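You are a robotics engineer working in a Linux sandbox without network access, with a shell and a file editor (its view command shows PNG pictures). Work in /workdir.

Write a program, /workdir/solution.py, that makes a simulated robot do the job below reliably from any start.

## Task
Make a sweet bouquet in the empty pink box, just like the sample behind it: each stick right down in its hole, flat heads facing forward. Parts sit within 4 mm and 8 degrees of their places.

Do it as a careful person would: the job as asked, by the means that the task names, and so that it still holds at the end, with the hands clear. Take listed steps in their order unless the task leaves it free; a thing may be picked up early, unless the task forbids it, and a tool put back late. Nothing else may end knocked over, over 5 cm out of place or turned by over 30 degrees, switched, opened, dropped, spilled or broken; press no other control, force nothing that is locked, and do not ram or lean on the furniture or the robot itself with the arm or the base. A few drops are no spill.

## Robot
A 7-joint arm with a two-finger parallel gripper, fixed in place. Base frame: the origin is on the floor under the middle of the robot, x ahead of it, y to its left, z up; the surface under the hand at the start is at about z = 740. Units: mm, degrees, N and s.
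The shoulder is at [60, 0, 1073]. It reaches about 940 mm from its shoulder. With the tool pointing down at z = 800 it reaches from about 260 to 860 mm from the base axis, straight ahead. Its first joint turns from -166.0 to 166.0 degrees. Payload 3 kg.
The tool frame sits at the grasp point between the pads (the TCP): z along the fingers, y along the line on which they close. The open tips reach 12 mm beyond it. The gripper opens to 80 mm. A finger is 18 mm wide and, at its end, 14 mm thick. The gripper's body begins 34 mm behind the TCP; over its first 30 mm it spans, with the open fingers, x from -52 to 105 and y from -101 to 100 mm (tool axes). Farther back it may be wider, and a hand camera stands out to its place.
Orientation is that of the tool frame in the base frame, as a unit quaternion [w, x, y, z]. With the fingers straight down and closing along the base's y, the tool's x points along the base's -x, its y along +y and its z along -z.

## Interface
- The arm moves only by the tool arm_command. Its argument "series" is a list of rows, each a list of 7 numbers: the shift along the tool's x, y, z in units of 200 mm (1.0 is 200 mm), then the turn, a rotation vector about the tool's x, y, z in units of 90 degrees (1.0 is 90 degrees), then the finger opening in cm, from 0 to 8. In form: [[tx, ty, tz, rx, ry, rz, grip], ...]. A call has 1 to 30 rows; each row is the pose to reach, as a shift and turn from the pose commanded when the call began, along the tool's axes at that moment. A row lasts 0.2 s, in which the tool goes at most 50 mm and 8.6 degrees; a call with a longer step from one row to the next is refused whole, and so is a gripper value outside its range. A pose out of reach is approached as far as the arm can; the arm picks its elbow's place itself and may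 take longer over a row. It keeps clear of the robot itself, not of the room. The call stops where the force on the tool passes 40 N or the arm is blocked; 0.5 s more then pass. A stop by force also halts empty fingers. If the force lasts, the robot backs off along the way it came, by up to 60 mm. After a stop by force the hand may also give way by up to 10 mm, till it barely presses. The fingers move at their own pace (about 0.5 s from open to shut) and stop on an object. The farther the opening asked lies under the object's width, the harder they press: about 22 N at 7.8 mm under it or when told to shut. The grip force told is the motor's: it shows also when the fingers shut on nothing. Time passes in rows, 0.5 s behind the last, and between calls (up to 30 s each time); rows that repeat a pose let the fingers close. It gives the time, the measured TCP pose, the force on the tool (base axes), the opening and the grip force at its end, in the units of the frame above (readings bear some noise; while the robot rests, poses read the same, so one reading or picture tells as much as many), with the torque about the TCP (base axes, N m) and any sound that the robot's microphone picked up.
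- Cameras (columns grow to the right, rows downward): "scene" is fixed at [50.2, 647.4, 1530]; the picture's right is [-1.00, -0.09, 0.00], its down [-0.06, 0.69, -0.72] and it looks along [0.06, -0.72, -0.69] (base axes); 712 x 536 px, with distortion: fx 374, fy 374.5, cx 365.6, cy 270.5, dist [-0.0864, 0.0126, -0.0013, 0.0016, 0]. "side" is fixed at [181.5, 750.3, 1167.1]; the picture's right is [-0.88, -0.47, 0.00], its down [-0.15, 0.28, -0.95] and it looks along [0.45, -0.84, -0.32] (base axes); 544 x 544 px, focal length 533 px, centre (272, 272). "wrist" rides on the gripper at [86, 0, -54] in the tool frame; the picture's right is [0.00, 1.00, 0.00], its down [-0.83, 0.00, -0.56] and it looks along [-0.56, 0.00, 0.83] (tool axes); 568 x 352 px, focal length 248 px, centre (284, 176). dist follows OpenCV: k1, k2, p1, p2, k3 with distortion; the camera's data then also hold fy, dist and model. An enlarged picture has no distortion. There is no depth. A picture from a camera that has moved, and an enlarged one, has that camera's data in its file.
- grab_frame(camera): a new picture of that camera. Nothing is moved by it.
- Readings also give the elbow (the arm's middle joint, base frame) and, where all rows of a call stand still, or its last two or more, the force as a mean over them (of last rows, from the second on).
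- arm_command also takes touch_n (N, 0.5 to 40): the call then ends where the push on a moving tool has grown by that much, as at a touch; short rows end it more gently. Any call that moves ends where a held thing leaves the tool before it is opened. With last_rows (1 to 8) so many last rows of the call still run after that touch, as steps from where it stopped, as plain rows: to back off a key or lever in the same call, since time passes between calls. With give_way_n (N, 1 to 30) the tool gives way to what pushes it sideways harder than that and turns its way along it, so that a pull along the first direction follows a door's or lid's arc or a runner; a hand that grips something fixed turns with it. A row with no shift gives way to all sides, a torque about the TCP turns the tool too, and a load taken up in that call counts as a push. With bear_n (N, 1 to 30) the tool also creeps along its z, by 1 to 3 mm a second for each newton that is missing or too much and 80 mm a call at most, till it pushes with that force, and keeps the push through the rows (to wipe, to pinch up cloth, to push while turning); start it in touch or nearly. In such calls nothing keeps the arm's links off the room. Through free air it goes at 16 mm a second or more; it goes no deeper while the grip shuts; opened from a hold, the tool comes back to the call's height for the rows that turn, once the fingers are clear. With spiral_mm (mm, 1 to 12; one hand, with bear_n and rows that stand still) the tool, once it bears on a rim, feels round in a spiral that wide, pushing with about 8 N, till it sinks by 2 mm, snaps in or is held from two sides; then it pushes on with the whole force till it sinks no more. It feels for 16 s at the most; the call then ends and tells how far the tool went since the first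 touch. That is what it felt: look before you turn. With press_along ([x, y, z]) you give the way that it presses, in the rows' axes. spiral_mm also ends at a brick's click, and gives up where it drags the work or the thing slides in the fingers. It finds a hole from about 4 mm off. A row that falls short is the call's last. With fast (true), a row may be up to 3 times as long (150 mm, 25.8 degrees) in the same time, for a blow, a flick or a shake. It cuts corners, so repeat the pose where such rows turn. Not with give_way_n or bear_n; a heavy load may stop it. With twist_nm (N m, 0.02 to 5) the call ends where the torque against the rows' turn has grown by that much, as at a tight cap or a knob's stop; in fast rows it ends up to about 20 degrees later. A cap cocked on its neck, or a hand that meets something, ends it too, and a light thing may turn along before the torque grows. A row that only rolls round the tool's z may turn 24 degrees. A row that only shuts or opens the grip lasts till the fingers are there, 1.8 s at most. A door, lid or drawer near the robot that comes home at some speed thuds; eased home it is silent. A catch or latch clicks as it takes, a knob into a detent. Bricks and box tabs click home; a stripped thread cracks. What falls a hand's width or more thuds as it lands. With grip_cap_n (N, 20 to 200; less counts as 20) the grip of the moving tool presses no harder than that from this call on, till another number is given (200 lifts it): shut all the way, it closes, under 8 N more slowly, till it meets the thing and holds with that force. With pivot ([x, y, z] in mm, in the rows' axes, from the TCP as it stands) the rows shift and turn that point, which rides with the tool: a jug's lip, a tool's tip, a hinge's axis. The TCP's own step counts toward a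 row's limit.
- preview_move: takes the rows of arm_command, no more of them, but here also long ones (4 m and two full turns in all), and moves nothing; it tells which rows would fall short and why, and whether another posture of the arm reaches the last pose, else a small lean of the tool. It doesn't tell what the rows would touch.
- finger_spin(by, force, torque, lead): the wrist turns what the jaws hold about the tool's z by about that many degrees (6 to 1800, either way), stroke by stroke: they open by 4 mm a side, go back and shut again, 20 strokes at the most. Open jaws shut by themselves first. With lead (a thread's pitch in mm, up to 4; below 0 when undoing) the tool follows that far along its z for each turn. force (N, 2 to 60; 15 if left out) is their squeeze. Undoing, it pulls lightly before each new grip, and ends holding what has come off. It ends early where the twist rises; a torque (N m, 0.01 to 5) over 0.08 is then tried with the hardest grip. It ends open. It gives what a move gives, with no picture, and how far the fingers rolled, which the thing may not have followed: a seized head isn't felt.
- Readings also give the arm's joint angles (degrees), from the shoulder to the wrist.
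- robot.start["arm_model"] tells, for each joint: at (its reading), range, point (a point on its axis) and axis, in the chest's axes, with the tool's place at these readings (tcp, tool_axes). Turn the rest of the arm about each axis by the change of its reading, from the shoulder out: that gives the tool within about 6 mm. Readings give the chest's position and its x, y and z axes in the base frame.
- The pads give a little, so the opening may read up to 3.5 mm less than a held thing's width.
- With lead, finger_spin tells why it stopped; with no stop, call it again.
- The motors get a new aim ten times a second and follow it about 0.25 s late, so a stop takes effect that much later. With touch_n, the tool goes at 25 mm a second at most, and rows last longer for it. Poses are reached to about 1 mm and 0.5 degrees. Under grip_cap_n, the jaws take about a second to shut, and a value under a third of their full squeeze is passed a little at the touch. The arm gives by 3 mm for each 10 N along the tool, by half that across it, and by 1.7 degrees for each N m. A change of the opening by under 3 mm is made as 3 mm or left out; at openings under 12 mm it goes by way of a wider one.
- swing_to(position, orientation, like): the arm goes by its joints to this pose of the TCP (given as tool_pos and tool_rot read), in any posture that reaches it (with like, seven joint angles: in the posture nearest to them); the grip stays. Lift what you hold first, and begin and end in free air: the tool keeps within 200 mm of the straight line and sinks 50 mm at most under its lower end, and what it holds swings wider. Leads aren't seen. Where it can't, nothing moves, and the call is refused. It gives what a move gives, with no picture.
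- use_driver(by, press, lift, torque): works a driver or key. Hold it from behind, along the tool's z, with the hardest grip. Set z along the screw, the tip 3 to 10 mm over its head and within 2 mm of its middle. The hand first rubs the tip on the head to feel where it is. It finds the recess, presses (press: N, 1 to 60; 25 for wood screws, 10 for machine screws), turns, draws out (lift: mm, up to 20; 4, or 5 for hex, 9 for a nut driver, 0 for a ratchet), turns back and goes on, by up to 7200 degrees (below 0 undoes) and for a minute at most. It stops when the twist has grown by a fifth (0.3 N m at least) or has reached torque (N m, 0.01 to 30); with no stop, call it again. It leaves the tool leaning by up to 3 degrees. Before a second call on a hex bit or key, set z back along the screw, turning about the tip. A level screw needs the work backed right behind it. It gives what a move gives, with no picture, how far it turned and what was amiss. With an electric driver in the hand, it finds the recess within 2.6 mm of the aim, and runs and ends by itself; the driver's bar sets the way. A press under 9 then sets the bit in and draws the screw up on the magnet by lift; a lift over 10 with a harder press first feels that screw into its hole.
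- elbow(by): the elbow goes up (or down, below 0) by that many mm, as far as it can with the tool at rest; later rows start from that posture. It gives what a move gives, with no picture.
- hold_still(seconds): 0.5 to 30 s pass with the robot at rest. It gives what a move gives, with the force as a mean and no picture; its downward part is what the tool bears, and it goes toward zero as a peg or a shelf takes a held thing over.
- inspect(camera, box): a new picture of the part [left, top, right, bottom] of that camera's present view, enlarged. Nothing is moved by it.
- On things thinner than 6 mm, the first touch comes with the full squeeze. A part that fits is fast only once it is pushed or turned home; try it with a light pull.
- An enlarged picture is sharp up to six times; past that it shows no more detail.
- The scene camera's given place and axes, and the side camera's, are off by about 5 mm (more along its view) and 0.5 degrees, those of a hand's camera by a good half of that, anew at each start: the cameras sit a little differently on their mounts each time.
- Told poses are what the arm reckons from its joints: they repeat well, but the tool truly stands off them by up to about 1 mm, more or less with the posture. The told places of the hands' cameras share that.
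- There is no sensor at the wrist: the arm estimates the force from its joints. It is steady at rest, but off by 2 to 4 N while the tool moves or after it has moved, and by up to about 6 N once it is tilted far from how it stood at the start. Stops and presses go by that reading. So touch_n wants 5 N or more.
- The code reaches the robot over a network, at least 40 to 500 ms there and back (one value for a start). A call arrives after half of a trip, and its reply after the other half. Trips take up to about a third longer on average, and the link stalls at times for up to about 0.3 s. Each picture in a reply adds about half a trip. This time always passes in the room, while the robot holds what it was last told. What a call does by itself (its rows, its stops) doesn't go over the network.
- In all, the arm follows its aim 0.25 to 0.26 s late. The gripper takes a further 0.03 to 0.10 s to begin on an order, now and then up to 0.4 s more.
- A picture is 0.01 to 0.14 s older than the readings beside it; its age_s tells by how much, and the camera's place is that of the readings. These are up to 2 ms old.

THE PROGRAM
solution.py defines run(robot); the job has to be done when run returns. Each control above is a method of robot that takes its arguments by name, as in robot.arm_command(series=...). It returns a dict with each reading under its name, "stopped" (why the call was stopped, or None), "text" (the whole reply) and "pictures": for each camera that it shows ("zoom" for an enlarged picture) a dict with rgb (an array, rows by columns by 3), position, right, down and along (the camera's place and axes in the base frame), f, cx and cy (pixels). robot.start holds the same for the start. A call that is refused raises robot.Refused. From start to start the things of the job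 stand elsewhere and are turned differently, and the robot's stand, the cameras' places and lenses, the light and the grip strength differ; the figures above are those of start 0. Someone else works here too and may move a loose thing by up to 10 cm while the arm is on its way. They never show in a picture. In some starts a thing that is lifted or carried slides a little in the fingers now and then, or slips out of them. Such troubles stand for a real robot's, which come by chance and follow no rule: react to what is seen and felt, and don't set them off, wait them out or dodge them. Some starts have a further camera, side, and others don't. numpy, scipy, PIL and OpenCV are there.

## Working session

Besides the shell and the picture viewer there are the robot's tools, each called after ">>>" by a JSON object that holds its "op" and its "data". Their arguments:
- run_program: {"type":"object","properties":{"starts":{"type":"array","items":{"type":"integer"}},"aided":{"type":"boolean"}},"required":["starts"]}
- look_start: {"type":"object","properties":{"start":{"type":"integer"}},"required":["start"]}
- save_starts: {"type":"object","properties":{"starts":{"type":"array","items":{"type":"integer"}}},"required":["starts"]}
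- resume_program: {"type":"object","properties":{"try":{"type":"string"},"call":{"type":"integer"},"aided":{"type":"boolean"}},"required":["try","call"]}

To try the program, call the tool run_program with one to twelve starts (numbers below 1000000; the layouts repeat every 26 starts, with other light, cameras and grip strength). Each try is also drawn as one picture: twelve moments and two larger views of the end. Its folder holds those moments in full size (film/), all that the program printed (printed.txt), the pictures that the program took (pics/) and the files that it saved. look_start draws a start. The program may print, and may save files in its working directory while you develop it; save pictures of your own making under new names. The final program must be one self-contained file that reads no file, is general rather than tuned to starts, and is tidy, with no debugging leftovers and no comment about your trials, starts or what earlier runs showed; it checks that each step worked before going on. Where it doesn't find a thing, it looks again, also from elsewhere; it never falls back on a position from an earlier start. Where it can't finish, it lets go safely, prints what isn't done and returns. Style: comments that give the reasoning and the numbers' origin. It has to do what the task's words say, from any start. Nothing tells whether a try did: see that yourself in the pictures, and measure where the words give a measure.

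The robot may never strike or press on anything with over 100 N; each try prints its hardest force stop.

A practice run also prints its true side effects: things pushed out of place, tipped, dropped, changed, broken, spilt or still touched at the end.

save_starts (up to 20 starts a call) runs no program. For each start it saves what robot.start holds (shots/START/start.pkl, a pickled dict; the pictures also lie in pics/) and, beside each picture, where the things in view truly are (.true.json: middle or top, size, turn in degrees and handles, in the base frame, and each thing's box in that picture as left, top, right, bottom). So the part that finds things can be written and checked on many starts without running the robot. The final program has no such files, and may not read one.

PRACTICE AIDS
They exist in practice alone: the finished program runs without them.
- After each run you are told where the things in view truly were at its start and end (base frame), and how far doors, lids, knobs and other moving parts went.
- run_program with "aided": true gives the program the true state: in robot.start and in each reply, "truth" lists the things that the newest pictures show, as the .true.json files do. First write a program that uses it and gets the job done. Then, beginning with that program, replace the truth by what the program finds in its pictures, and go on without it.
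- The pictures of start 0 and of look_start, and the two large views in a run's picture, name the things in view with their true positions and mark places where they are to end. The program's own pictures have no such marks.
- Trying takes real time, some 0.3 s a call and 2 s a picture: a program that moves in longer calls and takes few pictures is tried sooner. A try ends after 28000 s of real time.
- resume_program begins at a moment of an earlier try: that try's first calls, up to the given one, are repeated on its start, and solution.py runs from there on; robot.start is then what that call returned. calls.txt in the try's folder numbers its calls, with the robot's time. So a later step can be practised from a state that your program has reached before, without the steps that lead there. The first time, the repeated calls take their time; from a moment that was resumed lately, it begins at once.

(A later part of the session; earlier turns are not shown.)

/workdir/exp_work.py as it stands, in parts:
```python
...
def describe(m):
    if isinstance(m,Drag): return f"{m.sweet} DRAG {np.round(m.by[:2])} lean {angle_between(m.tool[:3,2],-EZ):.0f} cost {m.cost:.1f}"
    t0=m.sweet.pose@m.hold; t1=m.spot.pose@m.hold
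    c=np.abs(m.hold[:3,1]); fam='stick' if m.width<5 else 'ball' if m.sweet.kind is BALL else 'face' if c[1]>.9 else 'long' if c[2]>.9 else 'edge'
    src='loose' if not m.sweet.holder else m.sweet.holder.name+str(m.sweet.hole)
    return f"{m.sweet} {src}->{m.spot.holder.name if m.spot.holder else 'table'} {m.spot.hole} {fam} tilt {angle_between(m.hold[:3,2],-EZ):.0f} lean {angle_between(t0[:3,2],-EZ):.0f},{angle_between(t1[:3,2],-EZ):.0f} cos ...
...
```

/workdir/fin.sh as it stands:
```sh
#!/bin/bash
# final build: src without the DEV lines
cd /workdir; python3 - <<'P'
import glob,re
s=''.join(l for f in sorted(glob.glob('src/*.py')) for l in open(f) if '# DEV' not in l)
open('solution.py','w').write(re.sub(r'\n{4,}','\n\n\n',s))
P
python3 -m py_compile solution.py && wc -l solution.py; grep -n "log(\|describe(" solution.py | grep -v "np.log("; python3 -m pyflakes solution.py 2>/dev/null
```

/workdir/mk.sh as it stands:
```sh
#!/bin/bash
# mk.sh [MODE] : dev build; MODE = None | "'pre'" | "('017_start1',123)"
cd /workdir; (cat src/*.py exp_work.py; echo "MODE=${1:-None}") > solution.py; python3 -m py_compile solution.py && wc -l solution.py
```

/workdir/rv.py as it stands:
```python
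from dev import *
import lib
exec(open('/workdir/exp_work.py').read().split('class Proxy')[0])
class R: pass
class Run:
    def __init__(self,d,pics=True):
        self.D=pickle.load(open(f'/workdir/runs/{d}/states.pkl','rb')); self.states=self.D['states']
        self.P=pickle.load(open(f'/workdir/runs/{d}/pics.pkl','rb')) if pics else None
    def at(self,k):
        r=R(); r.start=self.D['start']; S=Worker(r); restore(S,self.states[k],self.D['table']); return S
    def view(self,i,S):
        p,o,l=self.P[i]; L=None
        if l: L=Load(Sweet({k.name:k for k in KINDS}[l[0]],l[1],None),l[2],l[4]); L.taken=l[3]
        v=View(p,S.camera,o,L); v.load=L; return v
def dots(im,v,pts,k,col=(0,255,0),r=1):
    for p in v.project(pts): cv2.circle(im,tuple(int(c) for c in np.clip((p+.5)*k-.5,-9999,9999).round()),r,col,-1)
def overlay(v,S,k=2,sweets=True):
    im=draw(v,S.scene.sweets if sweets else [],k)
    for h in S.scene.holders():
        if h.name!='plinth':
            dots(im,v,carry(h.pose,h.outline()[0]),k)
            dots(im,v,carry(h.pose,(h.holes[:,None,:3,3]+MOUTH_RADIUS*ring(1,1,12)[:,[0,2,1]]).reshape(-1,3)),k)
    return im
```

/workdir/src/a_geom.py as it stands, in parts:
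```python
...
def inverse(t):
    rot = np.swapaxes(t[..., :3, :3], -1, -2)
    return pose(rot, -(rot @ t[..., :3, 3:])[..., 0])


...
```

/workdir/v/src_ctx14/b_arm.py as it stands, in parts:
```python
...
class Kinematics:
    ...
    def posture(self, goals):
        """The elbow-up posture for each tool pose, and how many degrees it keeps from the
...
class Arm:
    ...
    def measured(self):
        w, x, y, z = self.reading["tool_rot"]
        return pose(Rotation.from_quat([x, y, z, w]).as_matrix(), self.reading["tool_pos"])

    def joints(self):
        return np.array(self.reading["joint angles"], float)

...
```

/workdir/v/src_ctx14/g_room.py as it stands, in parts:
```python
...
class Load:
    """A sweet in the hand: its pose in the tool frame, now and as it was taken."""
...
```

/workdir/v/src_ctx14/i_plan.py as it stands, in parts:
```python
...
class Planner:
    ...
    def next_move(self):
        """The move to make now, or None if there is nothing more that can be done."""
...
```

View /workdir/runs/043_start218/film.png

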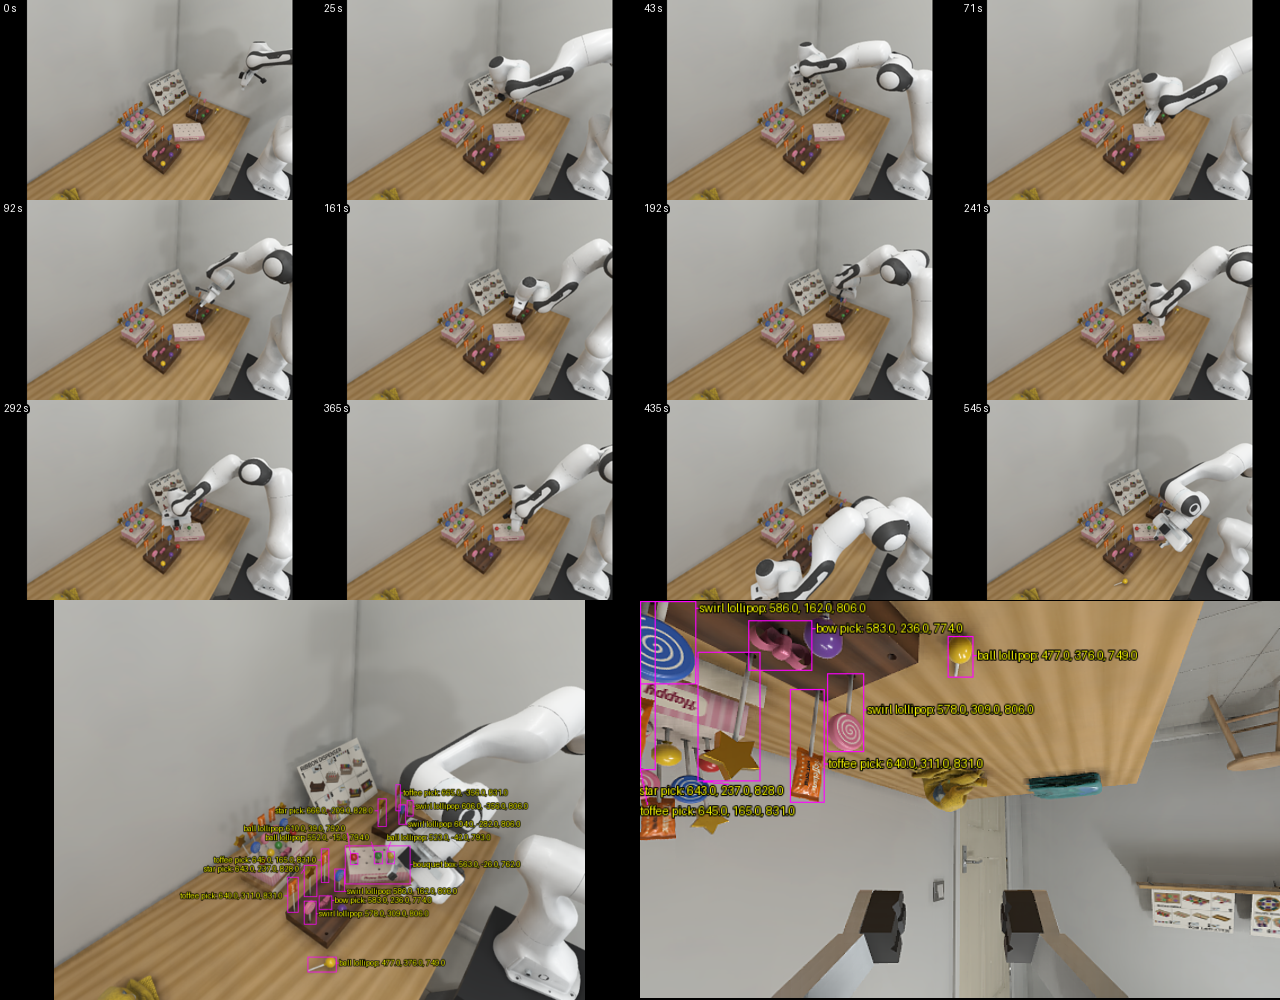

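View /workdir/runs/043_start219/film.png

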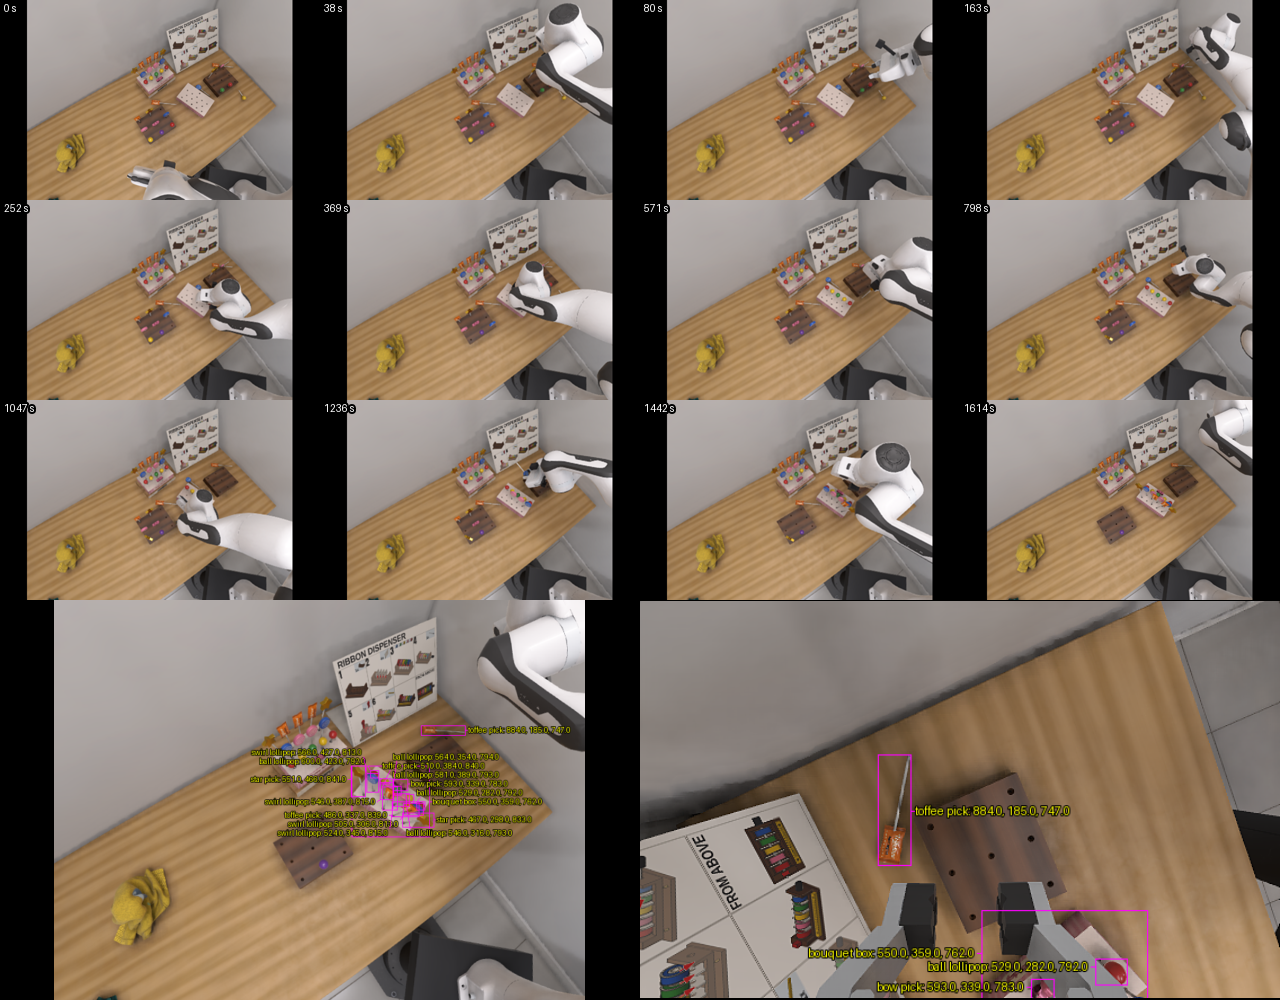

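```bash
cd /workdir && ./mk.sh && cat exp_work.py | sed -n 1,37p; sed -n 64,140p exp_work.py; cat lg.sh; cat why3.py; cat runs/043_start218/pics/219_wrist.json
```

```text
2917 solution.py

import pickle,time,traceback,sys,os,glob
def describe(m):
    if isinstance(m,Drag): return f"{m.sweet} DRAG {np.round(m.by[:2])} lean {angle_between(m.tool[:3,2],-EZ):.0f} cost {m.cost:.1f}"
    t0=m.sweet.pose@m.hold; t1=m.spot.pose@m.hold
    c=np.abs(m.hold[:3,1]); fam='stick' if m.width<5 else 'ball' if m.sweet.kind is BALL else 'face' if c[1]>.9 else 'long' if c[2]>.9 else 'edge'
    src='loose' if not m.sweet.holder else m.sweet.holder.name+str(m.sweet.hole)
    return f"{m.sweet} {src}->{m.spot.holder.name if m.spot.holder else 'table'} {m.spot.hole} {fam} tilt {angle_between(m.hold[:3,2],-EZ):.0f} lean {angle_between(t0[:3,2],-EZ):.0f},{angle_between(t1[:3,2],-EZ):.0f} cost {m.cost:.1f}"
PICS=[]; STATES=[]; CALLS=[]
def state(S):
    sc=S.scene; hs=[h for h in sc.holders() if h.name!='plinth']
    def H(h): return None if h is None or h not in hs else hs.index(h)
    def sw(s): return (s.kind.name,s.colour,s.pose,H(s.holder),s.hole,s.quality)
    L=S.arm.load
    return dict(error=S.camera.error,wood=S.camera.wood,z=sc.table.z,holders=[(h.name,h.pose) for h in hs],sweets=[sw(s) for s in sc.sweets+sc.pattern],
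        flags=[(s.fault,s.seen_close) for s in sc.sweets+sc.pattern],aim=S.arm.aim,opening=S.arm.opening,reading={k:v for k,v in S.arm.reading.items() if k!='pictures'},
        load=L and (sw(L.sweet),L.grip,L.taken,L.width,L.unsure),failed=list(S.planner.failed),detours=dict(S.planner.detours),rightings=dict(S.planner.rightings),
        calls=getattr(S.robot,'calls',0),pics=len(PICS))
def restore(S,W,table):
    sc=S.scene; t=Table.__new__(Table); t.__dict__.update(table); t.z=W['z']; sc.table=t; H=[]
    for n,p in W['holders']:
        if n=='plinth': continue
        h={'box':sc.box,'sample':sc.sample}.get(n) or stand(); h.pose=p; H.append(h)
        if n=='stand': sc.stands.append(h)
    K={k.name:k for k in KINDS}
    def sw(k,c,p,h,hole,q):
        s=Sweet(K[k],c,p,None if h is None else H[h],hole); s.quality=q; return s
    for e,f in zip(W['sweets'],W.get('flags') or [(False,True)]*99):
        s=sw(*e); s.fault,s.seen_close=f; (sc.pattern if s.holder is sc.sample else sc.sweets).append(s)
    S.surveyed=True; S.camera.error,S.camera.wood,S.camera.calibrated=W['error'],W['wood'],True
    if 'opening' in W:
        S.arm.aim,S.arm.opening,S.arm.reading=W['aim'],W['opening'],W['reading']
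        if W['load']: L=S.arm.load=Load(sw(*W['load'][0]),W['load'][1],W['load'][3]); L.taken,L.unsure=W['load'][2],W['load'][4]
        S.planner.failed,S.planner.detours,S.planner.rightings=W['failed'],Counter(W['detours']),Counter(W['rightings'])
class Proxy:
    def __init__(self,robot): self._r,self.calls,self.start,self.Refused=robot,0,robot.start,robot.Refused
    def __getattr__(self,name):
SHAKE=False
def shake(S,k,rng=np.random.default_rng()):
    sc=S.scene
    if S.arm.load: return
    if k in (0,8,18): h=sc.box
    elif k in (3,12): h=sc.stands[k%2]
    elif k==5:
        for s in sc.sweets:
            if not s.holder:
                for _ in range(50):
                    p=shifted(s.pose,rng.uniform(40,100)*turn(rng.uniform(0,360)*EZ)@EX)
                    if sc.obstacles([s]).sweet_room(s.kind,shifted(p,5*EZ)[None])[0]>3 and sc.table.inside(p[:3,3])>60: print('SHAKE',s,(p-s.pose)[:2,3].round()); s.pose=p; break
        return
    else: return
    for _ in range(300):
        p=h.pose@pose(turn(rng.uniform(-15,15)*EZ),rng.uniform(15,100)*turn(rng.uniform(0,360)*EZ)@EX); rim=carry(p,h.outline()[0])-20*EZ
        if min(o.distance(rim).min() for o in sc.holders() if o is not h)>10 and sc.table.distance(rim).min()>10 and all(np.linalg.norm(rim[:,None,:2]-s.body()[:,:2],axis=-1).min()>5 for s in sc.sweets if not s.holder):
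            print('SHAKE',h.name,(p-h.pose)[:2,3].round(),difference(p,h.pose)[1].round())
            for s in sc.sweets:
                if s.holder is h: s.pose=p@inverse(h.pose)@s.pose
            h.pose=p; return
final_run=run
def run(robot):
    t0=time.time(); out=sys.stdout; sys.stdout=open('log.txt','w',buffering=1); np.set_printoptions(suppress=True,linewidth=200)
    robot=Proxy(robot); init,winit,survey,nextm=View.__init__,Worker.__init__,Worker.survey,Planner.next_move; me=[]; mode=MODE
    if isinstance(mode,tuple):
        OLD=pickle.load(open(f'/workdir/runs/{mode[0]}/states.pkl','rb')); robot.start=OLD['start']; old=next(w for w in OLD['states'] if w['calls']==mode[1]); robot.calls=mode[1]
    def keep(self,picture,camera,opening,load=None):
        init(self,picture,camera,opening,load); PICS.append((picture,opening,load and (load.sweet.kind.name,load.sweet.colour,load.grip,load.taken,load.width)))
    def born(self,r): winit(self,r); me.append(self)
    def save(): pickle.dump(dict(start=robot.start,states=STATES,calls=CALLS,table=me[0].scene.table.__dict__),open('states.pkl','wb'))
    def first(self,*a):
        if self.scene.table is None and mode=='pre':
            keys=pickle.load(open('/workdir/v/keys.pkl','rb')); now=np.r_[robot.start['joint angles'],robot.start['pictures']['wrist']['rgb'].mean((0,1))]
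            W=pickle.load(open(f'/workdir/v/w/full{keys[min(keys,key=lambda k:np.abs(np.array(k)-now).sum())]}.pkl','rb')); restore(self,dict(W,z=W['table']['z']),W['table']); return
        if self.scene.table is None and isinstance(mode,tuple): restore(self,old,OLD['table']); return
        t=time.time(); n=len(PICS); survey(self,*a); log('SURVEY',*a,'pics',n,len(PICS),round(time.time()-t),'s lacking',self.scene.lacking(self.arm.load),[f'{s} {np.round(s.pose[:3,3])} q{s.quality:.2f}' for s in self.scene.sweets if not s.holder])
    def plan(self):
        if len(STATES)>48: raise Unfinished('dev cap')
        if SHAKE: shake(me[0],len(STATES))
        watch(robot); STATES.append(state(me[0])); save(); t=time.time(); m=nextm(self); print(f'#{len(STATES)-1} call {robot.calls} pic {len(PICS)} plan {time.time()-t:.0f}s',end=' ' if m else '\n'); return m
    View.__init__,Worker.__init__,Worker.survey,Planner.next_move=keep,born,first,plan
    err=''
    try: final_run(robot)
    except Exception as e: print(traceback.format_exc()); err=repr(e)
    S=me[0]; last=open('log.txt').read().splitlines()[-1][:100]
    try: err+=verdict(robot,S.scene)
    except Exception as e: print(traceback.format_exc())
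    sys.stdout=out; STATES.append(state(S)); save(); pickle.dump(PICS,open('pics.pkl','wb'))
    L=open('log.txt').read().splitlines()
    print('t',round(time.time()-t0),'MB',__import__('resource').getrusage(0).ru_maxrss//1000,'pics',len(PICS),'steps',len(STATES),'surprises',sum('SURPRISE' in l for l in L),'unfilled',S.scene.unfilled(),err,last)
#!/bin/bash
# lg.sh RUN... : short digest of logs
for d in "$@"; do echo "== $d"; python3 - "$d" <<'P'
import sys,re
L=open(f'/workdir/runs/{sys.argv[1]}/log.txt').read().splitlines(); steps=[]
for l in L:
    if l.startswith('#') or not steps: steps.append([])
    steps[-1].append(l)
for s in steps:
    downs=[l.split()[1] for l in s if l.startswith('   down')]
    odd=[l[:170] for l in s if l.startswith(('SURPRISE','SURVEY','Not','Stopped','While','Trace','SHAKE')) or 'Error' in l]
    h=s[0]; cost=float(h.split('cost ')[1].split()[0]) if 'cost ' in h else 0
    if odd or len(downs)>2 or cost>25 or re.search(r'box(\d+)->',h): print(re.sub(r' call \d+| plan 0s','',h)[:110] if h.startswith('#') else '','|',' '.join(downs)); [print('    ',o) for o in odd]
P
done
from rv import *
for a in sys.argv[1:]:
    src,k=(a.split(':')+['-1'])[:2]; S=Run(src,False).at(int(k)); sc=S.scene
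    for s in [s for s in sc.kit() if not s.holder]:
        ob=sc.obstacles([s]); out=way_out(s,ob); print(a,s,s.pose[:3,3],'r',np.linalg.norm(s.pose[:2,3]).round(),'inside',sc.table.inside(s.pose[:3,3]).round(),'out',out)
        g=grips_of(s.kind,tight_choices)+grips_of(s.kind); T=s.pose@g.holds; ok=np.isfinite(leaning(T)); g=g[ok]; T=T[ok]
        hand=np.min([ob.hand_room(backed(T,by),g.widths+2*GAP) for by in (0,20,40,60)],0)
        i=np.argsort(-hand)[:max(8,min((hand>-4).sum(),400))]; q,sl=ob.model.posture(T[i]); links=ob.links_room(q)
        for j in np.argsort(-np.min([hand[i],links-2,2*sl-8],0))[:6]: print('   pick hand',hand[i[j]].round(1),'links',links[j].round(),'slack',sl[j].round(),'w',g.widths[i[j]].round(),'lean',angle_between(T[i[j],:3,2],-EZ).round(),q[j].round(),g.holds[i[j],:3,3].round())
        T=np.r_[presses(s,False),presses(s,True)]; hand=np.min([ob.hand_room(shifted(T,h*EZ),0) for h in (0,30,60)],0); q,sl=ob.model.posture(T); links=ob.links_room(q)
        for j in np.argsort(-np.min([hand,links,2*sl-4],0))[:2]: print('   press hand',hand[j].round(1),'links',links[j].round(),'slack',sl[j].round(),'lean',angle_between(T[j,:3,2],-EZ).round())
        print('   drawn',[len(list(drawn_along(s,turn(a*EZ)@EX,ob))) for a in range(0,360,20)],len(straight_drags(s,ob)))
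        print('   picks',S.planner.picks(s,ob)[0].costs[:5])
{"position": [356.7, 149.5, 844.7], "right": [-0.8837, 0.4681, 0.0002], "down": [0.0879, 0.1655, 0.9823], "along": [0.4598, 0.868, -0.1874], "f": 248.0, "cx": 284.0, "cy": 176.0, "age_s": 0.051}
```

>>> {"op": "run_program", "data": {"starts": [218,219], "aided": true}}

```text
start 218: the program ran to its end; ended at 1083 s after 470 calls; force stops 0; side effects: none; picture: runs/044_start218/film.png
truly, at the start (base frame, mm): bouquet box middle [563.0, -26.0, 762.0], turned -137.0 degrees; ball lollipop middle [518.0, 308.0, 785.0], turned -88.0 degrees; ball lollipop middle [524.0, 160.0, 785.0], turned -88.0 degrees; swirl lollipop middle [579.0, 309.0, 806.0], turned -88.0 degrees; bow pick middle [582.0, 236.0, 774.0], turned -88.0 degrees; swirl lollipop middle [586.0, 162.0, 806.0], turned -88.0 degrees; toffee pick middle [640.0, 311.0, 831.0], turned -88.0 degrees; star pick middle [643.0, 237.0, 828.0], turned -88.0 degrees; toffee pick middle [645.0, 165.0, 831.0], turned -88.0 degrees; ball lollipop middle [542.0, -208.0, 785.0], turned -90.0 degrees; ball lollipop middle [542.0, -282.0, 785.0], turned -90.0 degrees; ball lollipop middle [504.0, -407.0, 753.0], turned 5.0 degrees; swirl lollipop middle [588.0, -185.0, 800.0], turned -63.0 degrees; swirl lollipop middle [606.0, -356.0, 806.0], turned -90.0 degrees; star pick middle [666.0, -209.0, 828.0], turned -90.0 degrees; toffee pick middle [665.0, -356.0, 831.0], turned -90.0 degrees
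truly, at the end (base frame, mm): bouquet box middle [563.0, -26.0, 762.0], turned -137.0 degrees; ball lollipop middle [581.0, 14.0, 793.0], turned -82.0 degrees; ball lollipop middle [494.0, -68.0, 792.0], turned 48.0 degrees; swirl lollipop middle [557.0, -55.0, 815.0], turned 43.0 degrees; bow pick middle [531.0, 10.0, 783.0], turned 43.0 degrees; swirl lollipop middle [524.0, -84.0, 813.0], turned -137.0 degrees; toffee pick middle [560.0, -94.0, 839.0], turned -137.0 degrees; star pick middle [527.0, -123.0, 833.0], turned 43.0 degrees; toffee pick middle [593.0, -63.0, 840.0], turned -137.0 degrees; ball lollipop middle [552.0, -15.0, 794.0], turned -146.0 degrees; ball lollipop middle [610.0, 40.0, 792.0], turned 81.0 degrees; ball lollipop middle [522.0, -41.0, 793.0], turned -116.0 degrees; swirl lollipop middle [624.0, 8.0, 813.0], turned 43.0 degrees; swirl lollipop middle [592.0, -22.0, 815.0], turned -137.0 degrees; star pick middle [663.0, 2.0, 833.0], turned 43.0 degrees; toffee pick middle [632.0, -28.0, 839.0], turned 43.0 degrees
t 1018 MB 449 pics 116 steps 23 surprises 0 unfilled [] TRUE worst [3.3 3.  0. ] [] The bouquet is made: 15 sweets stand as in the sample.

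start 219: the program ran to its end; ended at 1374 s after 612 calls; force stops 0; side effects: none; picture: runs/044_start219/film.png
truly, at the start (base frame, mm): bouquet box middle [550.0, 359.0, 762.0], turned 63.0 degrees; ball lollipop middle [244.0, 581.0, 785.0], turned -44.0 degrees; ball lollipop middle [351.0, 478.0, 785.0], turned -44.0 degrees; swirl lollipop middle [288.0, 625.0, 806.0], turned -44.0 degrees; bow pick middle [341.0, 574.0, 774.0], turned -44.0 degrees; swirl lollipop middle [394.0, 523.0, 806.0], turned -44.0 degrees; toffee pick middle [331.0, 668.0, 831.0], turned -44.0 degrees; star pick middle [384.0, 616.0, 828.0], turned -44.0 degrees; toffee pick middle [491.0, 557.0, 747.0], turned -174.0 degrees; ball lollipop middle [637.0, 201.0, 785.0], turned -45.0 degrees; ball lollipop middle [689.0, 149.0, 785.0], turned -45.0 degrees; ball lollipop middle [662.0, 35.0, 753.0], turned -55.0 degrees; swirl lollipop middle [637.0, 308.0, 746.0], turned 149.0 degrees; swirl lollipop middle [895.0, 162.0, 753.0], turned -46.0 degrees; star pick middle [725.0, 287.0, 828.0], turned -45.0 degrees; toffee pick middle [881.0, 176.0, 747.0], turned -175.0 degrees
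truly, at the end (base frame, mm): bouquet box middle [550.0, 359.0, 762.0], turned 63.0 degrees; ball lollipop middle [547.0, 316.0, 793.0], turned 33.0 degrees; ball lollipop middle [600.0, 423.0, 792.0], turned -81.0 degrees; swirl lollipop middle [547.0, 388.0, 815.0], turned 63.0 degrees; bow pick middle [593.0, 339.0, 783.0], turned -116.0 degrees; swirl lollipop middle [505.0, 306.0, 813.0], turned 63.0 degrees; toffee pick middle [487.0, 337.0, 839.0], turned -116.0 degrees; star pick middle [467.0, 298.0, 833.0], turned 63.0 degrees; toffee pick middle [510.0, 384.0, 840.0], turned 63.0 degrees; ball lollipop middle [564.0, 354.0, 794.0], turned 65.0 degrees; ball lollipop middle [530.0, 281.0, 792.0], turned 163.0 degrees; ball lollipop middle [582.0, 388.0, 793.0], turned 87.0 degrees; swirl lollipop middle [566.0, 427.0, 813.0], turned 64.0 degrees; swirl lollipop middle [525.0, 345.0, 815.0], turned 64.0 degrees; star pick middle [549.0, 463.0, 833.0], turned 64.0 degrees; toffee pick middle [530.0, 424.0, 839.0], turned 64.0 degrees
t 1396 MB 490 pics 155 steps 30 surprises 1 unfilled [] TRUE worst [4.4 3.  1. ] ['12:4.4/0'] The bouquet is made: 15 sweets stand as in the sample.
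```

```bash
cd /workdir; grep '^#\|SURV\|SURPR' runs/044_start218/log.txt | cut -c1-220; grep '^#\|SURV\|SURPR' runs/044_start219/log.txt | cut -c1-260; cat rv.py
```

```text
SURVEY None pics 0 27 157 s lacking [] ['yellow ball [ 505. -431.  754.] q0.73', 'blue swirl [ 587. -186.  841.] q0.57']
#0 call 63 pic 27 plan 1s blue swirl loose->stand 4 face tilt 0 lean 1,0 cost 6.0
#1 call 80 pic 31 plan 2s green ball stand0->box 3 ball tilt 0 lean 1,2 cost 0.0
#2 call 97 pic 35 plan 1s red ball stand1->box 1 ball tilt 15 lean 16,20 cost 0.5
#3 call 115 pic 39 plan 1s red ball stand6->box 5 ball tilt 15 lean 15,7 cost 0.5
#4 call 134 pic 43 plan 1s yellow ball stand8->box 2 ball tilt 15 lean 15,17 cost 0.5
#5 call 154 pic 47 plan 6s yellow ball loose->table None ball tilt 90 lean 0,0 cost 18.2
#6 call 174 pic 50 plan 3s yellow ball loose->stand 0 ball tilt 75 lean 17,75 cost 16.1
#7 call 194 pic 54 plan 1s yellow ball stand0->box 4 ball tilt 0 lean 1,7 cost 0.0
#8 call 219 pic 61 plan 1s pink swirl stand5->box 7 edge tilt 15 lean 14,16 cost 2.0
#9 call 238 pic 65 plan 0s pink swirl box7->box 7 face tilt 0 lean 6,4 cost 0.0
#10 call 249 pic 66 plan 1s blue swirl stand3->box 9 edge tilt 15 lean 14,19 cost 2.2
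#11 call 268 pic 70 plan 0s blue swirl box9->box 9 face tilt 0 lean 14,12 cost 0.0
#12 call 280 pic 71 plan 1s blue swirl stand4->box 6 face tilt 0 lean 1,12 cost 0.0
#13 call 298 pic 75 plan 2s pink swirl stand5->stand 0 edge tilt 15 lean 16,15 cost 8.0
#14 call 317 pic 79 plan 1s pink swirl stand0->box 8 face tilt 0 lean 0,4 cost 0.0
#15 call 340 pic 86 plan 1s orange toffee stand8->box 11 face tilt 0 lean 1,9 cost 0.0
#16 call 359 pic 90 plan 1s gold star stand6->box 10 face tilt 0 lean 2,17 cost 0.0
#17 call 376 pic 94 plan 1s orange toffee stand0->box 12 face tilt 0 lean 1,2 cost 0.0
#18 call 396 pic 98 plan 1s orange toffee stand2->box 13 face tilt 0 lean 2,9 cost 0.0
#19 call 414 pic 102 plan 1s gold star stand1->box 14 face tilt 0 lean 2,17 cost 0.0
#20 call 439 pic 109 plan 0s pink bow stand4->box 0 edge tilt 15 lean 15,15 cost 3.5
#21 call 469 pic 116 plan 0s
SURVEY None pics 0 32 225 s lacking [] ['blue swirl [658. 343. 747.] q0.80', 'orange toffee [485. 612. 748.] q0.78', 'yellow ball [642.  21. 754.] q0.64', 'orange toffee [876. 231. 748.] q0.66', 'pink swirl [865. 187. 760.] q0.53']
#0 call 72 pic 32 plan 8s orange toffee DRAG [  5. -30.] lean 30 cost 81.1
#1 call 86 pic 35 plan 8s orange toffee loose->stand 2 long tilt 90 lean 10,90 cost 30.8
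#2 call 106 pic 39 plan 3s red ball stand2->box 5 ball tilt 15 lean 15,7 cost 0.5
#3 call 126 pic 43 plan 3s yellow ball stand0->box 2 ball tilt 15 lean 16,19 cost 0.5
#4 call 146 pic 47 plan 3s green ball stand0->box 3 ball tilt 0 lean 1,2 cost 0.0
#5 call 164 pic 51 plan 3s red ball stand1->box 1 ball tilt 15 lean 16,1 cost 0.5
#6 call 182 pic 55 plan 4s yellow ball loose->stand 0 ball tilt 75 lean 18,75 cost 12.6
#7 call 200 pic 59 plan 2s yellow ball stand0->box 4 ball tilt 0 lean 0,7 cost 0.0
#8 call 225 pic 66 plan 9s blue swirl DRAG [45. 78.] lean 0 cost 31.7
#9 call 239 pic 69 plan 11s gold star stand6->stand 0 face tilt 0 lean 2,0 cost 6.0
#10 call 259 pic 73 plan 9s orange toffee stand2->stand 2 face tilt 0 lean 2,0 cost 6.0
#11 call 277 pic 77 plan 11s pink swirl loose->stand 2 face tilt 70 lean 14,70 cost 28.4
#12 call 295 pic 81 plan 5s orange toffee DRAG [-138.  116.] lean 20 cost 32.5
SURPRISE a orange toffee is not as it should be
SURVEY [876.4 231.2 747.5] pics 82 87 17 s lacking [] ['blue swirl [703. 421. 747.] q0.72', 'orange toffee [890. 249. 748.] q0.82']
#13 call 318 pic 90 plan 5s orange toffee DRAG [-115.   96.] lean 30 cost 38.1
#14 call 332 pic 93 plan 5s blue swirl stand5->box 6 edge tilt 15 lean 16,19 cost 2.8
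#15 call 352 pic 97 plan 0s blue swirl box6->box 6 face tilt 0 lean 14,12 cost 0.0
#16 call 363 pic 98 plan 5s pink swirl stand2->box 7 face tilt 0 lean 1,4 cost 0.0
#17 call 380 pic 102 plan 8s pink swirl stand3->stand 0 edge tilt 50 lean 49,50 cost 14.5
#18 call 403 pic 106 plan 5s pink swirl stand0->box 8 face tilt 0 lean 1,4 cost 0.0
#19 call 422 pic 110 plan 7s blue swirl loose->stand 1 edge tilt 90 lean 0,90 cost 20.3
#20 call 443 pic 114 plan 2s blue swirl stand1->box 9 face tilt 0 lean 1,12 cost 0.0
#21 call 469 pic 121 plan 2s orange toffee stand6->box 11 face tilt 0 lean 2,9 cost 0.0
#22 call 487 pic 125 plan 2s gold star stand7->box 10 face tilt 0 lean 2,17 cost 0.0
#23 call 505 pic 129 plan 1s pink bow stand4->box 0 edge tilt 15 lean 15,15 cost 3.6
#24 call 529 pic 136 plan 2s gold star stand0->box 14 face tilt 0 lean 2,17 cost 0.0
#25 call 549 pic 140 plan 2s orange toffee stand2->box 12 face tilt 0 lean 2,2 cost 0.0
#26 call 567 pic 144 plan 5s orange toffee loose->box 13 long tilt 90 lean 0,90 cost 28.9
#27 call 593 pic 151 plan 0s orange toffee box12->box 12 face tilt 0 lean 3,2 cost 0.0
#28 call 611 pic 155 plan 0s
from dev import *
import lib
exec(open('/workdir/exp_work.py').read().split('class Proxy')[0])
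class R: pass
class Run:
    def __init__(self,d,pics=True):
        self.D=pickle.load(open(f'/workdir/runs/{d}/states.pkl','rb')); self.states=self.D['states']
        self.P=pickle.load(open(f'/workdir/runs/{d}/pics.pkl','rb')) if pics else None
    def at(self,k):
        r=R(); r.start=self.D['start']; S=Worker(r); restore(S,self.states[k],self.D['table']); return S
    def view(self,i,S):
        p,o,l=self.P[i]; L=None
        if l: L=Load(Sweet({k.name:k for k in KINDS}[l[0]],l[1],None),l[2],l[4]); L.taken=l[3]
        v=View(p,S.camera,o,L); v.load=L; return v
def dots(im,v,pts,k,col=(0,255,0),r=1):
    for p in v.project(pts): cv2.circle(im,tuple(int(c) for c in np.clip((p+.5)*k-.5,-9999,9999).round()),r,col,-1)
def overlay(v,S,k=2,sweets=True):
    im=draw(v,S.scene.sweets if sweets else [],k)
    for h in S.scene.holders():
        if h.name!='plinth':
            dots(im,v,carry(h.pose,h.outline()[0]),k)
            dots(im,v,carry(h.pose,(h.holes[:,None,:3,3]+MOUTH_RADIUS*ring(1,1,12)[:,[0,2,1]]).reshape(-1,3)),k)
    return im
```

```bash
cd /workdir && python3 - <<'P'
import json,glob,numpy as np
for f in sorted(glob.glob('runs/043_start218/pics/*.json'))[-12:]:
    j=json.load(open(f)); print(f[-16:],j['position'],j['along'],j['right'])
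P
cat mont.py | head -20; grep -n "TRUE 12\|check 12" runs/044_start219/log.txt
```

```text
s/154_wrist.json [426.8, -119.4, 970.4] [0.7318, 0.1643, -0.6613] [0.217, 0.8637, 0.4548]
s/156_wrist.json [386.1, -77.4, 910.2] [0.7378, 0.1432, -0.6596] [0.2262, 0.8683, 0.4415]
s/162_wrist.json [379.6, -92.3, 909.6] [0.7415, 0.1403, -0.6561] [0.2233, 0.8706, 0.4385]
s/164_wrist.json [401.6, 297.1, 903.9] [0.7624, 0.0711, -0.6432] [-0.0851, 0.9964, 0.0092]
s/174_wrist.json [568.2, 10.2, 916.6] [-0.6768, -0.1069, -0.7284] [0.2232, -0.9726, -0.0647]
s/176_wrist.json [608.5, -29.5, 914.3] [-0.6866, -0.1138, -0.7181] [0.2232, -0.9729, -0.0592]
s/181_wrist.json [624.5, -24.8, 922.4] [-0.6864, -0.1133, -0.7184] [0.2231, -0.973, -0.0597]
s/187_wrist.json [535.5, -354.8, 875.8] [-0.1965, -0.4978, -0.8448] [0.9081, -0.4171, 0.0346]
cs/205_zoom.json [440.0, 549.3, 980.4] [0.3726, -0.219, -0.9018] [0.8599, -0.2839, 0.4241]
cs/207_zoom.json [567.1, 417.6, 980.6] [-0.1889, 0.4599, -0.8677] [-0.5331, -0.79, -0.3027]
s/210_wrist.json [496.0, 520.6, 898.4] [0.1899, 0.0057, -0.9818] [0.0213, -0.9998, -0.0018]
s/219_wrist.json [356.7, 149.5, 844.7] [0.4598, 0.868, -0.1874] [-0.8837, 0.4681, 0.0002]
import pickle,sys,cv2,numpy as np
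cam=sys.argv[1]; ss=[int(a) for a in sys.argv[3:]]
ims=[]
for s in ss:
    d=pickle.load(open(f'shots/{s}/start.pkl','rb'))
    im=d['pictures'][cam]['rgb'][:,:,::-1].copy()
    cv2.putText(im,str(s),(5,25),0,0.9,(0,0,255),2)
    ims.append(im)
n=3
while len(ims)%n: ims.append(np.zeros_like(ims[0]))
cv2.imwrite(sys.argv[2],np.vstack([np.hstack(ims[i:i+n]) for i in range(0,len(ims),n)]))
290:   check 12 60.8 [ 2.9 -3.3 -0.2] -2.0
313:   check 12 68.3 [ 2.8 -0.7 -0.1] -1.5
325:   TRUE 12 orange toffee [ 4.4 -0.   0. ] tilt 3.0 yaw 0.0
```

```bash
cd /workdir && python3 - <<'P'
import cv2,numpy as np
d='runs/043_start218/pics/'
ims=[cv2.imread(d+n+'.png') for n in ('205_zoom','207_zoom','210_wrist','219_wrist')]
cv2.imwrite('v/a218.png',np.vstack([np.hstack(ims[:2]),np.hstack(ims[2:])]))
P
ls runs/043_start218/film; cat > solution.py <<'P'
def run(robot):
    print({k: v for k, v in robot.start.items() if k not in ("pictures", "text", "arm_model", "truth")})
P
```

```text
00_0s.png
01_25s.png
02_43s.png
03_71s.png
04_92s.png
05_161s.png
06_192s.png
07_241s.png
08_292s.png
09_365s.png
10_435s.png
11_545s.png
```

View /workdir/v/a218.png

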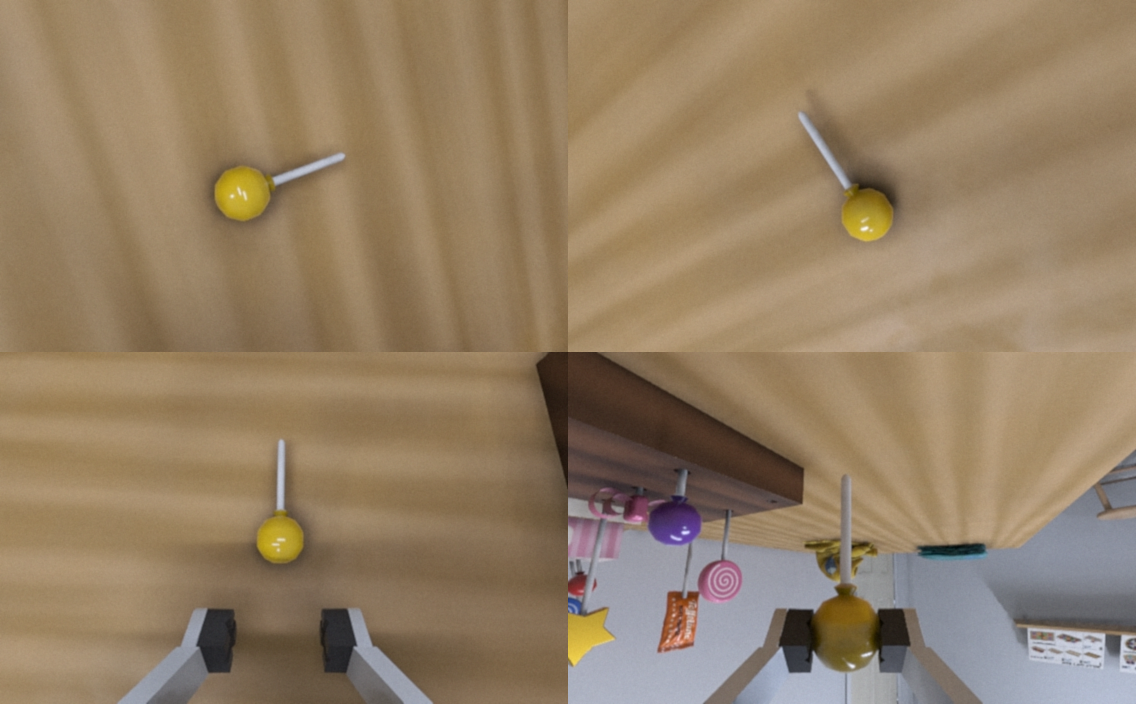

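>>> {"op": "resume_program", "data": {"try": "043_start218", "call": 185}}

```text
start 218: the program ran to its end; ended at 492 s after 0 calls; force stops 0; side effects: sb ball11 is still touched; picture: runs/045_start218/film.png
truly, at the start (base frame, mm): bouquet box middle [563.0, -26.0, 762.0], turned -137.0 degrees; ball lollipop middle [518.0, 308.0, 785.0], turned -88.0 degrees; ball lollipop middle [524.0, 160.0, 785.0], turned -88.0 degrees; swirl lollipop middle [579.0, 309.0, 806.0], turned -88.0 degrees; bow pick middle [582.0, 236.0, 774.0], turned -88.0 degrees; swirl lollipop middle [586.0, 162.0, 806.0], turned -88.0 degrees; toffee pick middle [640.0, 311.0, 831.0], turned -88.0 degrees; star pick middle [643.0, 237.0, 828.0], turned -88.0 degrees; toffee pick middle [645.0, 165.0, 831.0], turned -88.0 degrees; ball lollipop middle [542.0, -208.0, 785.0], turned -90.0 degrees; ball lollipop middle [542.0, -282.0, 785.0], turned -90.0 degrees; ball lollipop middle [504.0, -407.0, 753.0], turned 5.0 degrees; swirl lollipop middle [588.0, -185.0, 800.0], turned -63.0 degrees; swirl lollipop middle [606.0, -356.0, 806.0], turned -90.0 degrees; star pick middle [666.0, -209.0, 828.0], turned -90.0 degrees; toffee pick middle [665.0, -356.0, 831.0], turned -90.0 degrees
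truly, at the end (base frame, mm): bouquet box middle [563.0, -26.0, 762.0], turned -137.0 degrees; ball lollipop middle [523.0, -42.0, 793.0], turned 99.0 degrees; ball lollipop middle [495.0, -68.0, 792.0], turned 36.0 degrees; swirl lollipop middle [578.0, 309.0, 806.0], turned -88.0 degrees; bow pick middle [583.0, 236.0, 774.0], turned -88.0 degrees; swirl lollipop middle [586.0, 162.0, 806.0], turned -88.0 degrees; toffee pick middle [640.0, 311.0, 831.0], turned -88.0 degrees; star pick middle [643.0, 237.0, 828.0], turned -88.0 degrees; toffee pick middle [645.0, 165.0, 831.0], turned -88.0 degrees; ball lollipop middle [552.0, -15.0, 794.0], turned 72.0 degrees; ball lollipop middle [610.0, 39.0, 792.0], turned 49.0 degrees; ball lollipop middle [404.0, 241.0, 971.0], turned 167.0 degrees; swirl lollipop middle [604.0, -282.0, 806.0], turned 90.0 degrees; swirl lollipop middle [606.0, -356.0, 806.0], turned -90.0 degrees; star pick middle [666.0, -209.0, 828.0], turned -90.0 degrees; toffee pick middle [665.0, -356.0, 831.0], turned -90.0 degrees
{'stopped': None, 'time': 491.4, 'tool_pos': [401.6, 237.0, 1000.3], 'tool_rot': [0.33, -0.476, 0.791, 0.198], 'contact_force': [-0.2, 1.3, 0.0], 'ft_torque': [-0.16, 0.09, -0.12], 'gripper_width': 25.5, 'grasp_force': 25.7, 'joint angles': [97.7, -36.1, -57.6, 149.5, 127.2, -13.1, -160.1], 'elbow': [148.8, -140.0, 1354.1], 'out of reach, approached as far as the arm can': 'row 1', 'chest position': [-0.2, 0.1, 1073.1], 'chest axes': [[1.0, 0.0, 0.0], [0.0, 1.0, 0.0], [0.0, 0.0, 1.0]]}
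```

>>> {"op": "resume_program", "data": {"try": "043_start218", "call": 193}}

```text
start 218: the program ran to its end; ended at 545 s after 0 calls; force stops 0; side effects: none; picture: runs/046_start218/film.png
truly, at the start (base frame, mm): bouquet box middle [563.0, -26.0, 762.0], turned -137.0 degrees; ball lollipop middle [518.0, 308.0, 785.0], turned -88.0 degrees; ball lollipop middle [524.0, 160.0, 785.0], turned -88.0 degrees; swirl lollipop middle [579.0, 309.0, 806.0], turned -88.0 degrees; bow pick middle [582.0, 236.0, 774.0], turned -88.0 degrees; swirl lollipop middle [586.0, 162.0, 806.0], turned -88.0 degrees; toffee pick middle [640.0, 311.0, 831.0], turned -88.0 degrees; star pick middle [643.0, 237.0, 828.0], turned -88.0 degrees; toffee pick middle [645.0, 165.0, 831.0], turned -88.0 degrees; ball lollipop middle [542.0, -208.0, 785.0], turned -90.0 degrees; ball lollipop middle [542.0, -282.0, 785.0], turned -90.0 degrees; ball lollipop middle [504.0, -407.0, 753.0], turned 5.0 degrees; swirl lollipop middle [588.0, -185.0, 800.0], turned -63.0 degrees; swirl lollipop middle [606.0, -356.0, 806.0], turned -90.0 degrees; star pick middle [666.0, -209.0, 828.0], turned -90.0 degrees; toffee pick middle [665.0, -356.0, 831.0], turned -90.0 degrees
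truly, at the end (base frame, mm): bouquet box middle [563.0, -26.0, 762.0], turned -137.0 degrees; ball lollipop middle [523.0, -42.0, 793.0], turned 99.0 degrees; ball lollipop middle [495.0, -68.0, 792.0], turned 36.0 degrees; swirl lollipop middle [578.0, 309.0, 806.0], turned -88.0 degrees; bow pick middle [583.0, 236.0, 774.0], turned -88.0 degrees; swirl lollipop middle [586.0, 162.0, 806.0], turned -88.0 degrees; toffee pick middle [640.0, 311.0, 831.0], turned -88.0 degrees; star pick middle [643.0, 237.0, 828.0], turned -88.0 degrees; toffee pick middle [645.0, 165.0, 831.0], turned -88.0 degrees; ball lollipop middle [552.0, -15.0, 794.0], turned 72.0 degrees; ball lollipop middle [610.0, 39.0, 792.0], turned 49.0 degrees; ball lollipop middle [477.0, 376.0, 749.0], turned 112.0 degrees; swirl lollipop middle [604.0, -282.0, 806.0], turned 90.0 degrees; swirl lollipop middle [606.0, -356.0, 806.0], turned -90.0 degrees; star pick middle [666.0, -209.0, 828.0], turned -90.0 degrees; toffee pick middle [665.0, -356.0, 831.0], turned -90.0 degrees
{'stopped': None, 'time': 545.3, 'tool_pos': [382.7, 199.7, 1000.2], 'tool_rot': [0.33, -0.476, 0.791, 0.197], 'contact_force': [-0.5, 1.5, 0.3], 'ft_torque': [-0.21, 0.17, -0.21], 'gripper_width': 35.3, 'grasp_force': 0.1, 'joint angles': [89.0, -41.2, -55.9, 152.0, 139.5, -15.4, -178.1], 'elbow': [124.8, -174.0, 1341.1], 'out of reach, approached as far as the arm can': 'row 1', 'chest position': [-0.2, 0.1, 1073.1], 'chest axes': [[1.0, 0.0, 0.0], [0.0, 1.0, 0.0], [0.0, 0.0, 1.0]]}
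```

>>> {"op": "resume_program", "data": {"try": "043_start218", "call": 183}}

```text
start 218: the program ran to its end; ended at 487 s after 0 calls; force stops 0; side effects: sb ball11 is still touched; picture: runs/047_start218/film.png
truly, at the start (base frame, mm): bouquet box middle [563.0, -26.0, 762.0], turned -137.0 degrees; ball lollipop middle [518.0, 308.0, 785.0], turned -88.0 degrees; ball lollipop middle [524.0, 160.0, 785.0], turned -88.0 degrees; swirl lollipop middle [579.0, 309.0, 806.0], turned -88.0 degrees; bow pick middle [582.0, 236.0, 774.0], turned -88.0 degrees; swirl lollipop middle [586.0, 162.0, 806.0], turned -88.0 degrees; toffee pick middle [640.0, 311.0, 831.0], turned -88.0 degrees; star pick middle [643.0, 237.0, 828.0], turned -88.0 degrees; toffee pick middle [645.0, 165.0, 831.0], turned -88.0 degrees; ball lollipop middle [542.0, -208.0, 785.0], turned -90.0 degrees; ball lollipop middle [542.0, -282.0, 785.0], turned -90.0 degrees; ball lollipop middle [504.0, -407.0, 753.0], turned 5.0 degrees; swirl lollipop middle [588.0, -185.0, 800.0], turned -63.0 degrees; swirl lollipop middle [606.0, -356.0, 806.0], turned -90.0 degrees; star pick middle [666.0, -209.0, 828.0], turned -90.0 degrees; toffee pick middle [665.0, -356.0, 831.0], turned -90.0 degrees
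truly, at the end (base frame, mm): bouquet box middle [563.0, -26.0, 762.0], turned -137.0 degrees; ball lollipop middle [523.0, -42.0, 793.0], turned 99.0 degrees; ball lollipop middle [495.0, -68.0, 792.0], turned 36.0 degrees; swirl lollipop middle [578.0, 309.0, 806.0], turned -88.0 degrees; bow pick middle [583.0, 236.0, 774.0], turned -88.0 degrees; swirl lollipop middle [586.0, 162.0, 806.0], turned -88.0 degrees; toffee pick middle [640.0, 311.0, 831.0], turned -88.0 degrees; star pick middle [643.0, 237.0, 828.0], turned -88.0 degrees; toffee pick middle [645.0, 165.0, 831.0], turned -88.0 degrees; ball lollipop middle [552.0, -15.0, 794.0], turned 72.0 degrees; ball lollipop middle [610.0, 39.0, 792.0], turned 49.0 degrees; ball lollipop middle [404.0, 241.0, 837.0], turned 167.0 degrees; swirl lollipop middle [604.0, -282.0, 806.0], turned 90.0 degrees; swirl lollipop middle [606.0, -356.0, 806.0], turned -90.0 degrees; star pick middle [666.0, -209.0, 828.0], turned -90.0 degrees; toffee pick middle [665.0, -356.0, 831.0], turned -90.0 degrees
{'stopped': None, 'time': 486.4, 'tool_pos': [402.6, 237.1, 866.8], 'tool_rot': [0.327, -0.477, 0.792, 0.197], 'contact_force': [-1.5, 0.6, -0.8], 'ft_torque': [-0.05, -0.08, -0.31], 'gripper_width': 25.5, 'grasp_force': 25.9, 'joint angles': [81.9, 1.5, -48.3, 155.3, 129.4, 27.0, -152.8], 'elbow': [129.9, 54.0, 1387.1], 'chest position': [-0.2, 0.1, 1073.1], 'chest axes': [[1.0, 0.0, 0.0], [0.0, 1.0, 0.0], [0.0, 0.0, 1.0]], 'taken': ''}
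```

```bash
cd /workdir && ./fin.sh && cat dev.py | head -20 && cat > t218.py <<'P'
from rv import *
import time
r=Run('044_start218',False)
R183={'stopped': None,'tool_pos': [402.6, 237.1, 866.8], 'tool_rot': [0.327, -0.477, 0.792, 0.197],'gripper_width': 25.5,'joint angles': [81.9, 1.5, -48.3, 155.3, 129.4, 27.0, -152.8]}
R185={'stopped': None,'tool_pos': [401.6, 237.0, 1000.3], 'tool_rot': [0.33, -0.476, 0.791, 0.198],'gripper_width': 25.5,'joint angles': [97.7, -36.1, -57.6, 149.5, 127.2, -13.1, -160.1]}
def at(RD):
    S=r.at(6); sc=S.scene; m=S.planner.next_move(); print(describe(m))
    S.arm.reading=RD; S.arm.aim=S.arm.measured(); S.arm.opening=0
    hold=m.hold
    S.arm.load=Load(m.sweet,inverse(hold),m.width); sc.sweets.remove(m.sweet)
    print('stick dir',(S.arm.aim@S.arm.load.grip)[:3,2])
    return S
if __name__=='__main__':
  for RD in (R183,R185):
    S=at(RD); print(S.arm.model.low,S.arm.model.high); print('nominal',S.arm.model.posture(S.arm.aim[None]),S.arm.joints())
    t=time.time(); m=S.planner.next_move(); print(m and describe(m),time.time()-t)
P
python3 t218.py
```

```text
2779 solution.py
479:# Colours are told by two log ratios, a = log(red / green) and b = log(green / blue), taken
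python3.13: can't open file '/workdir/t218.py': [Errno 2] No such file or directory
```

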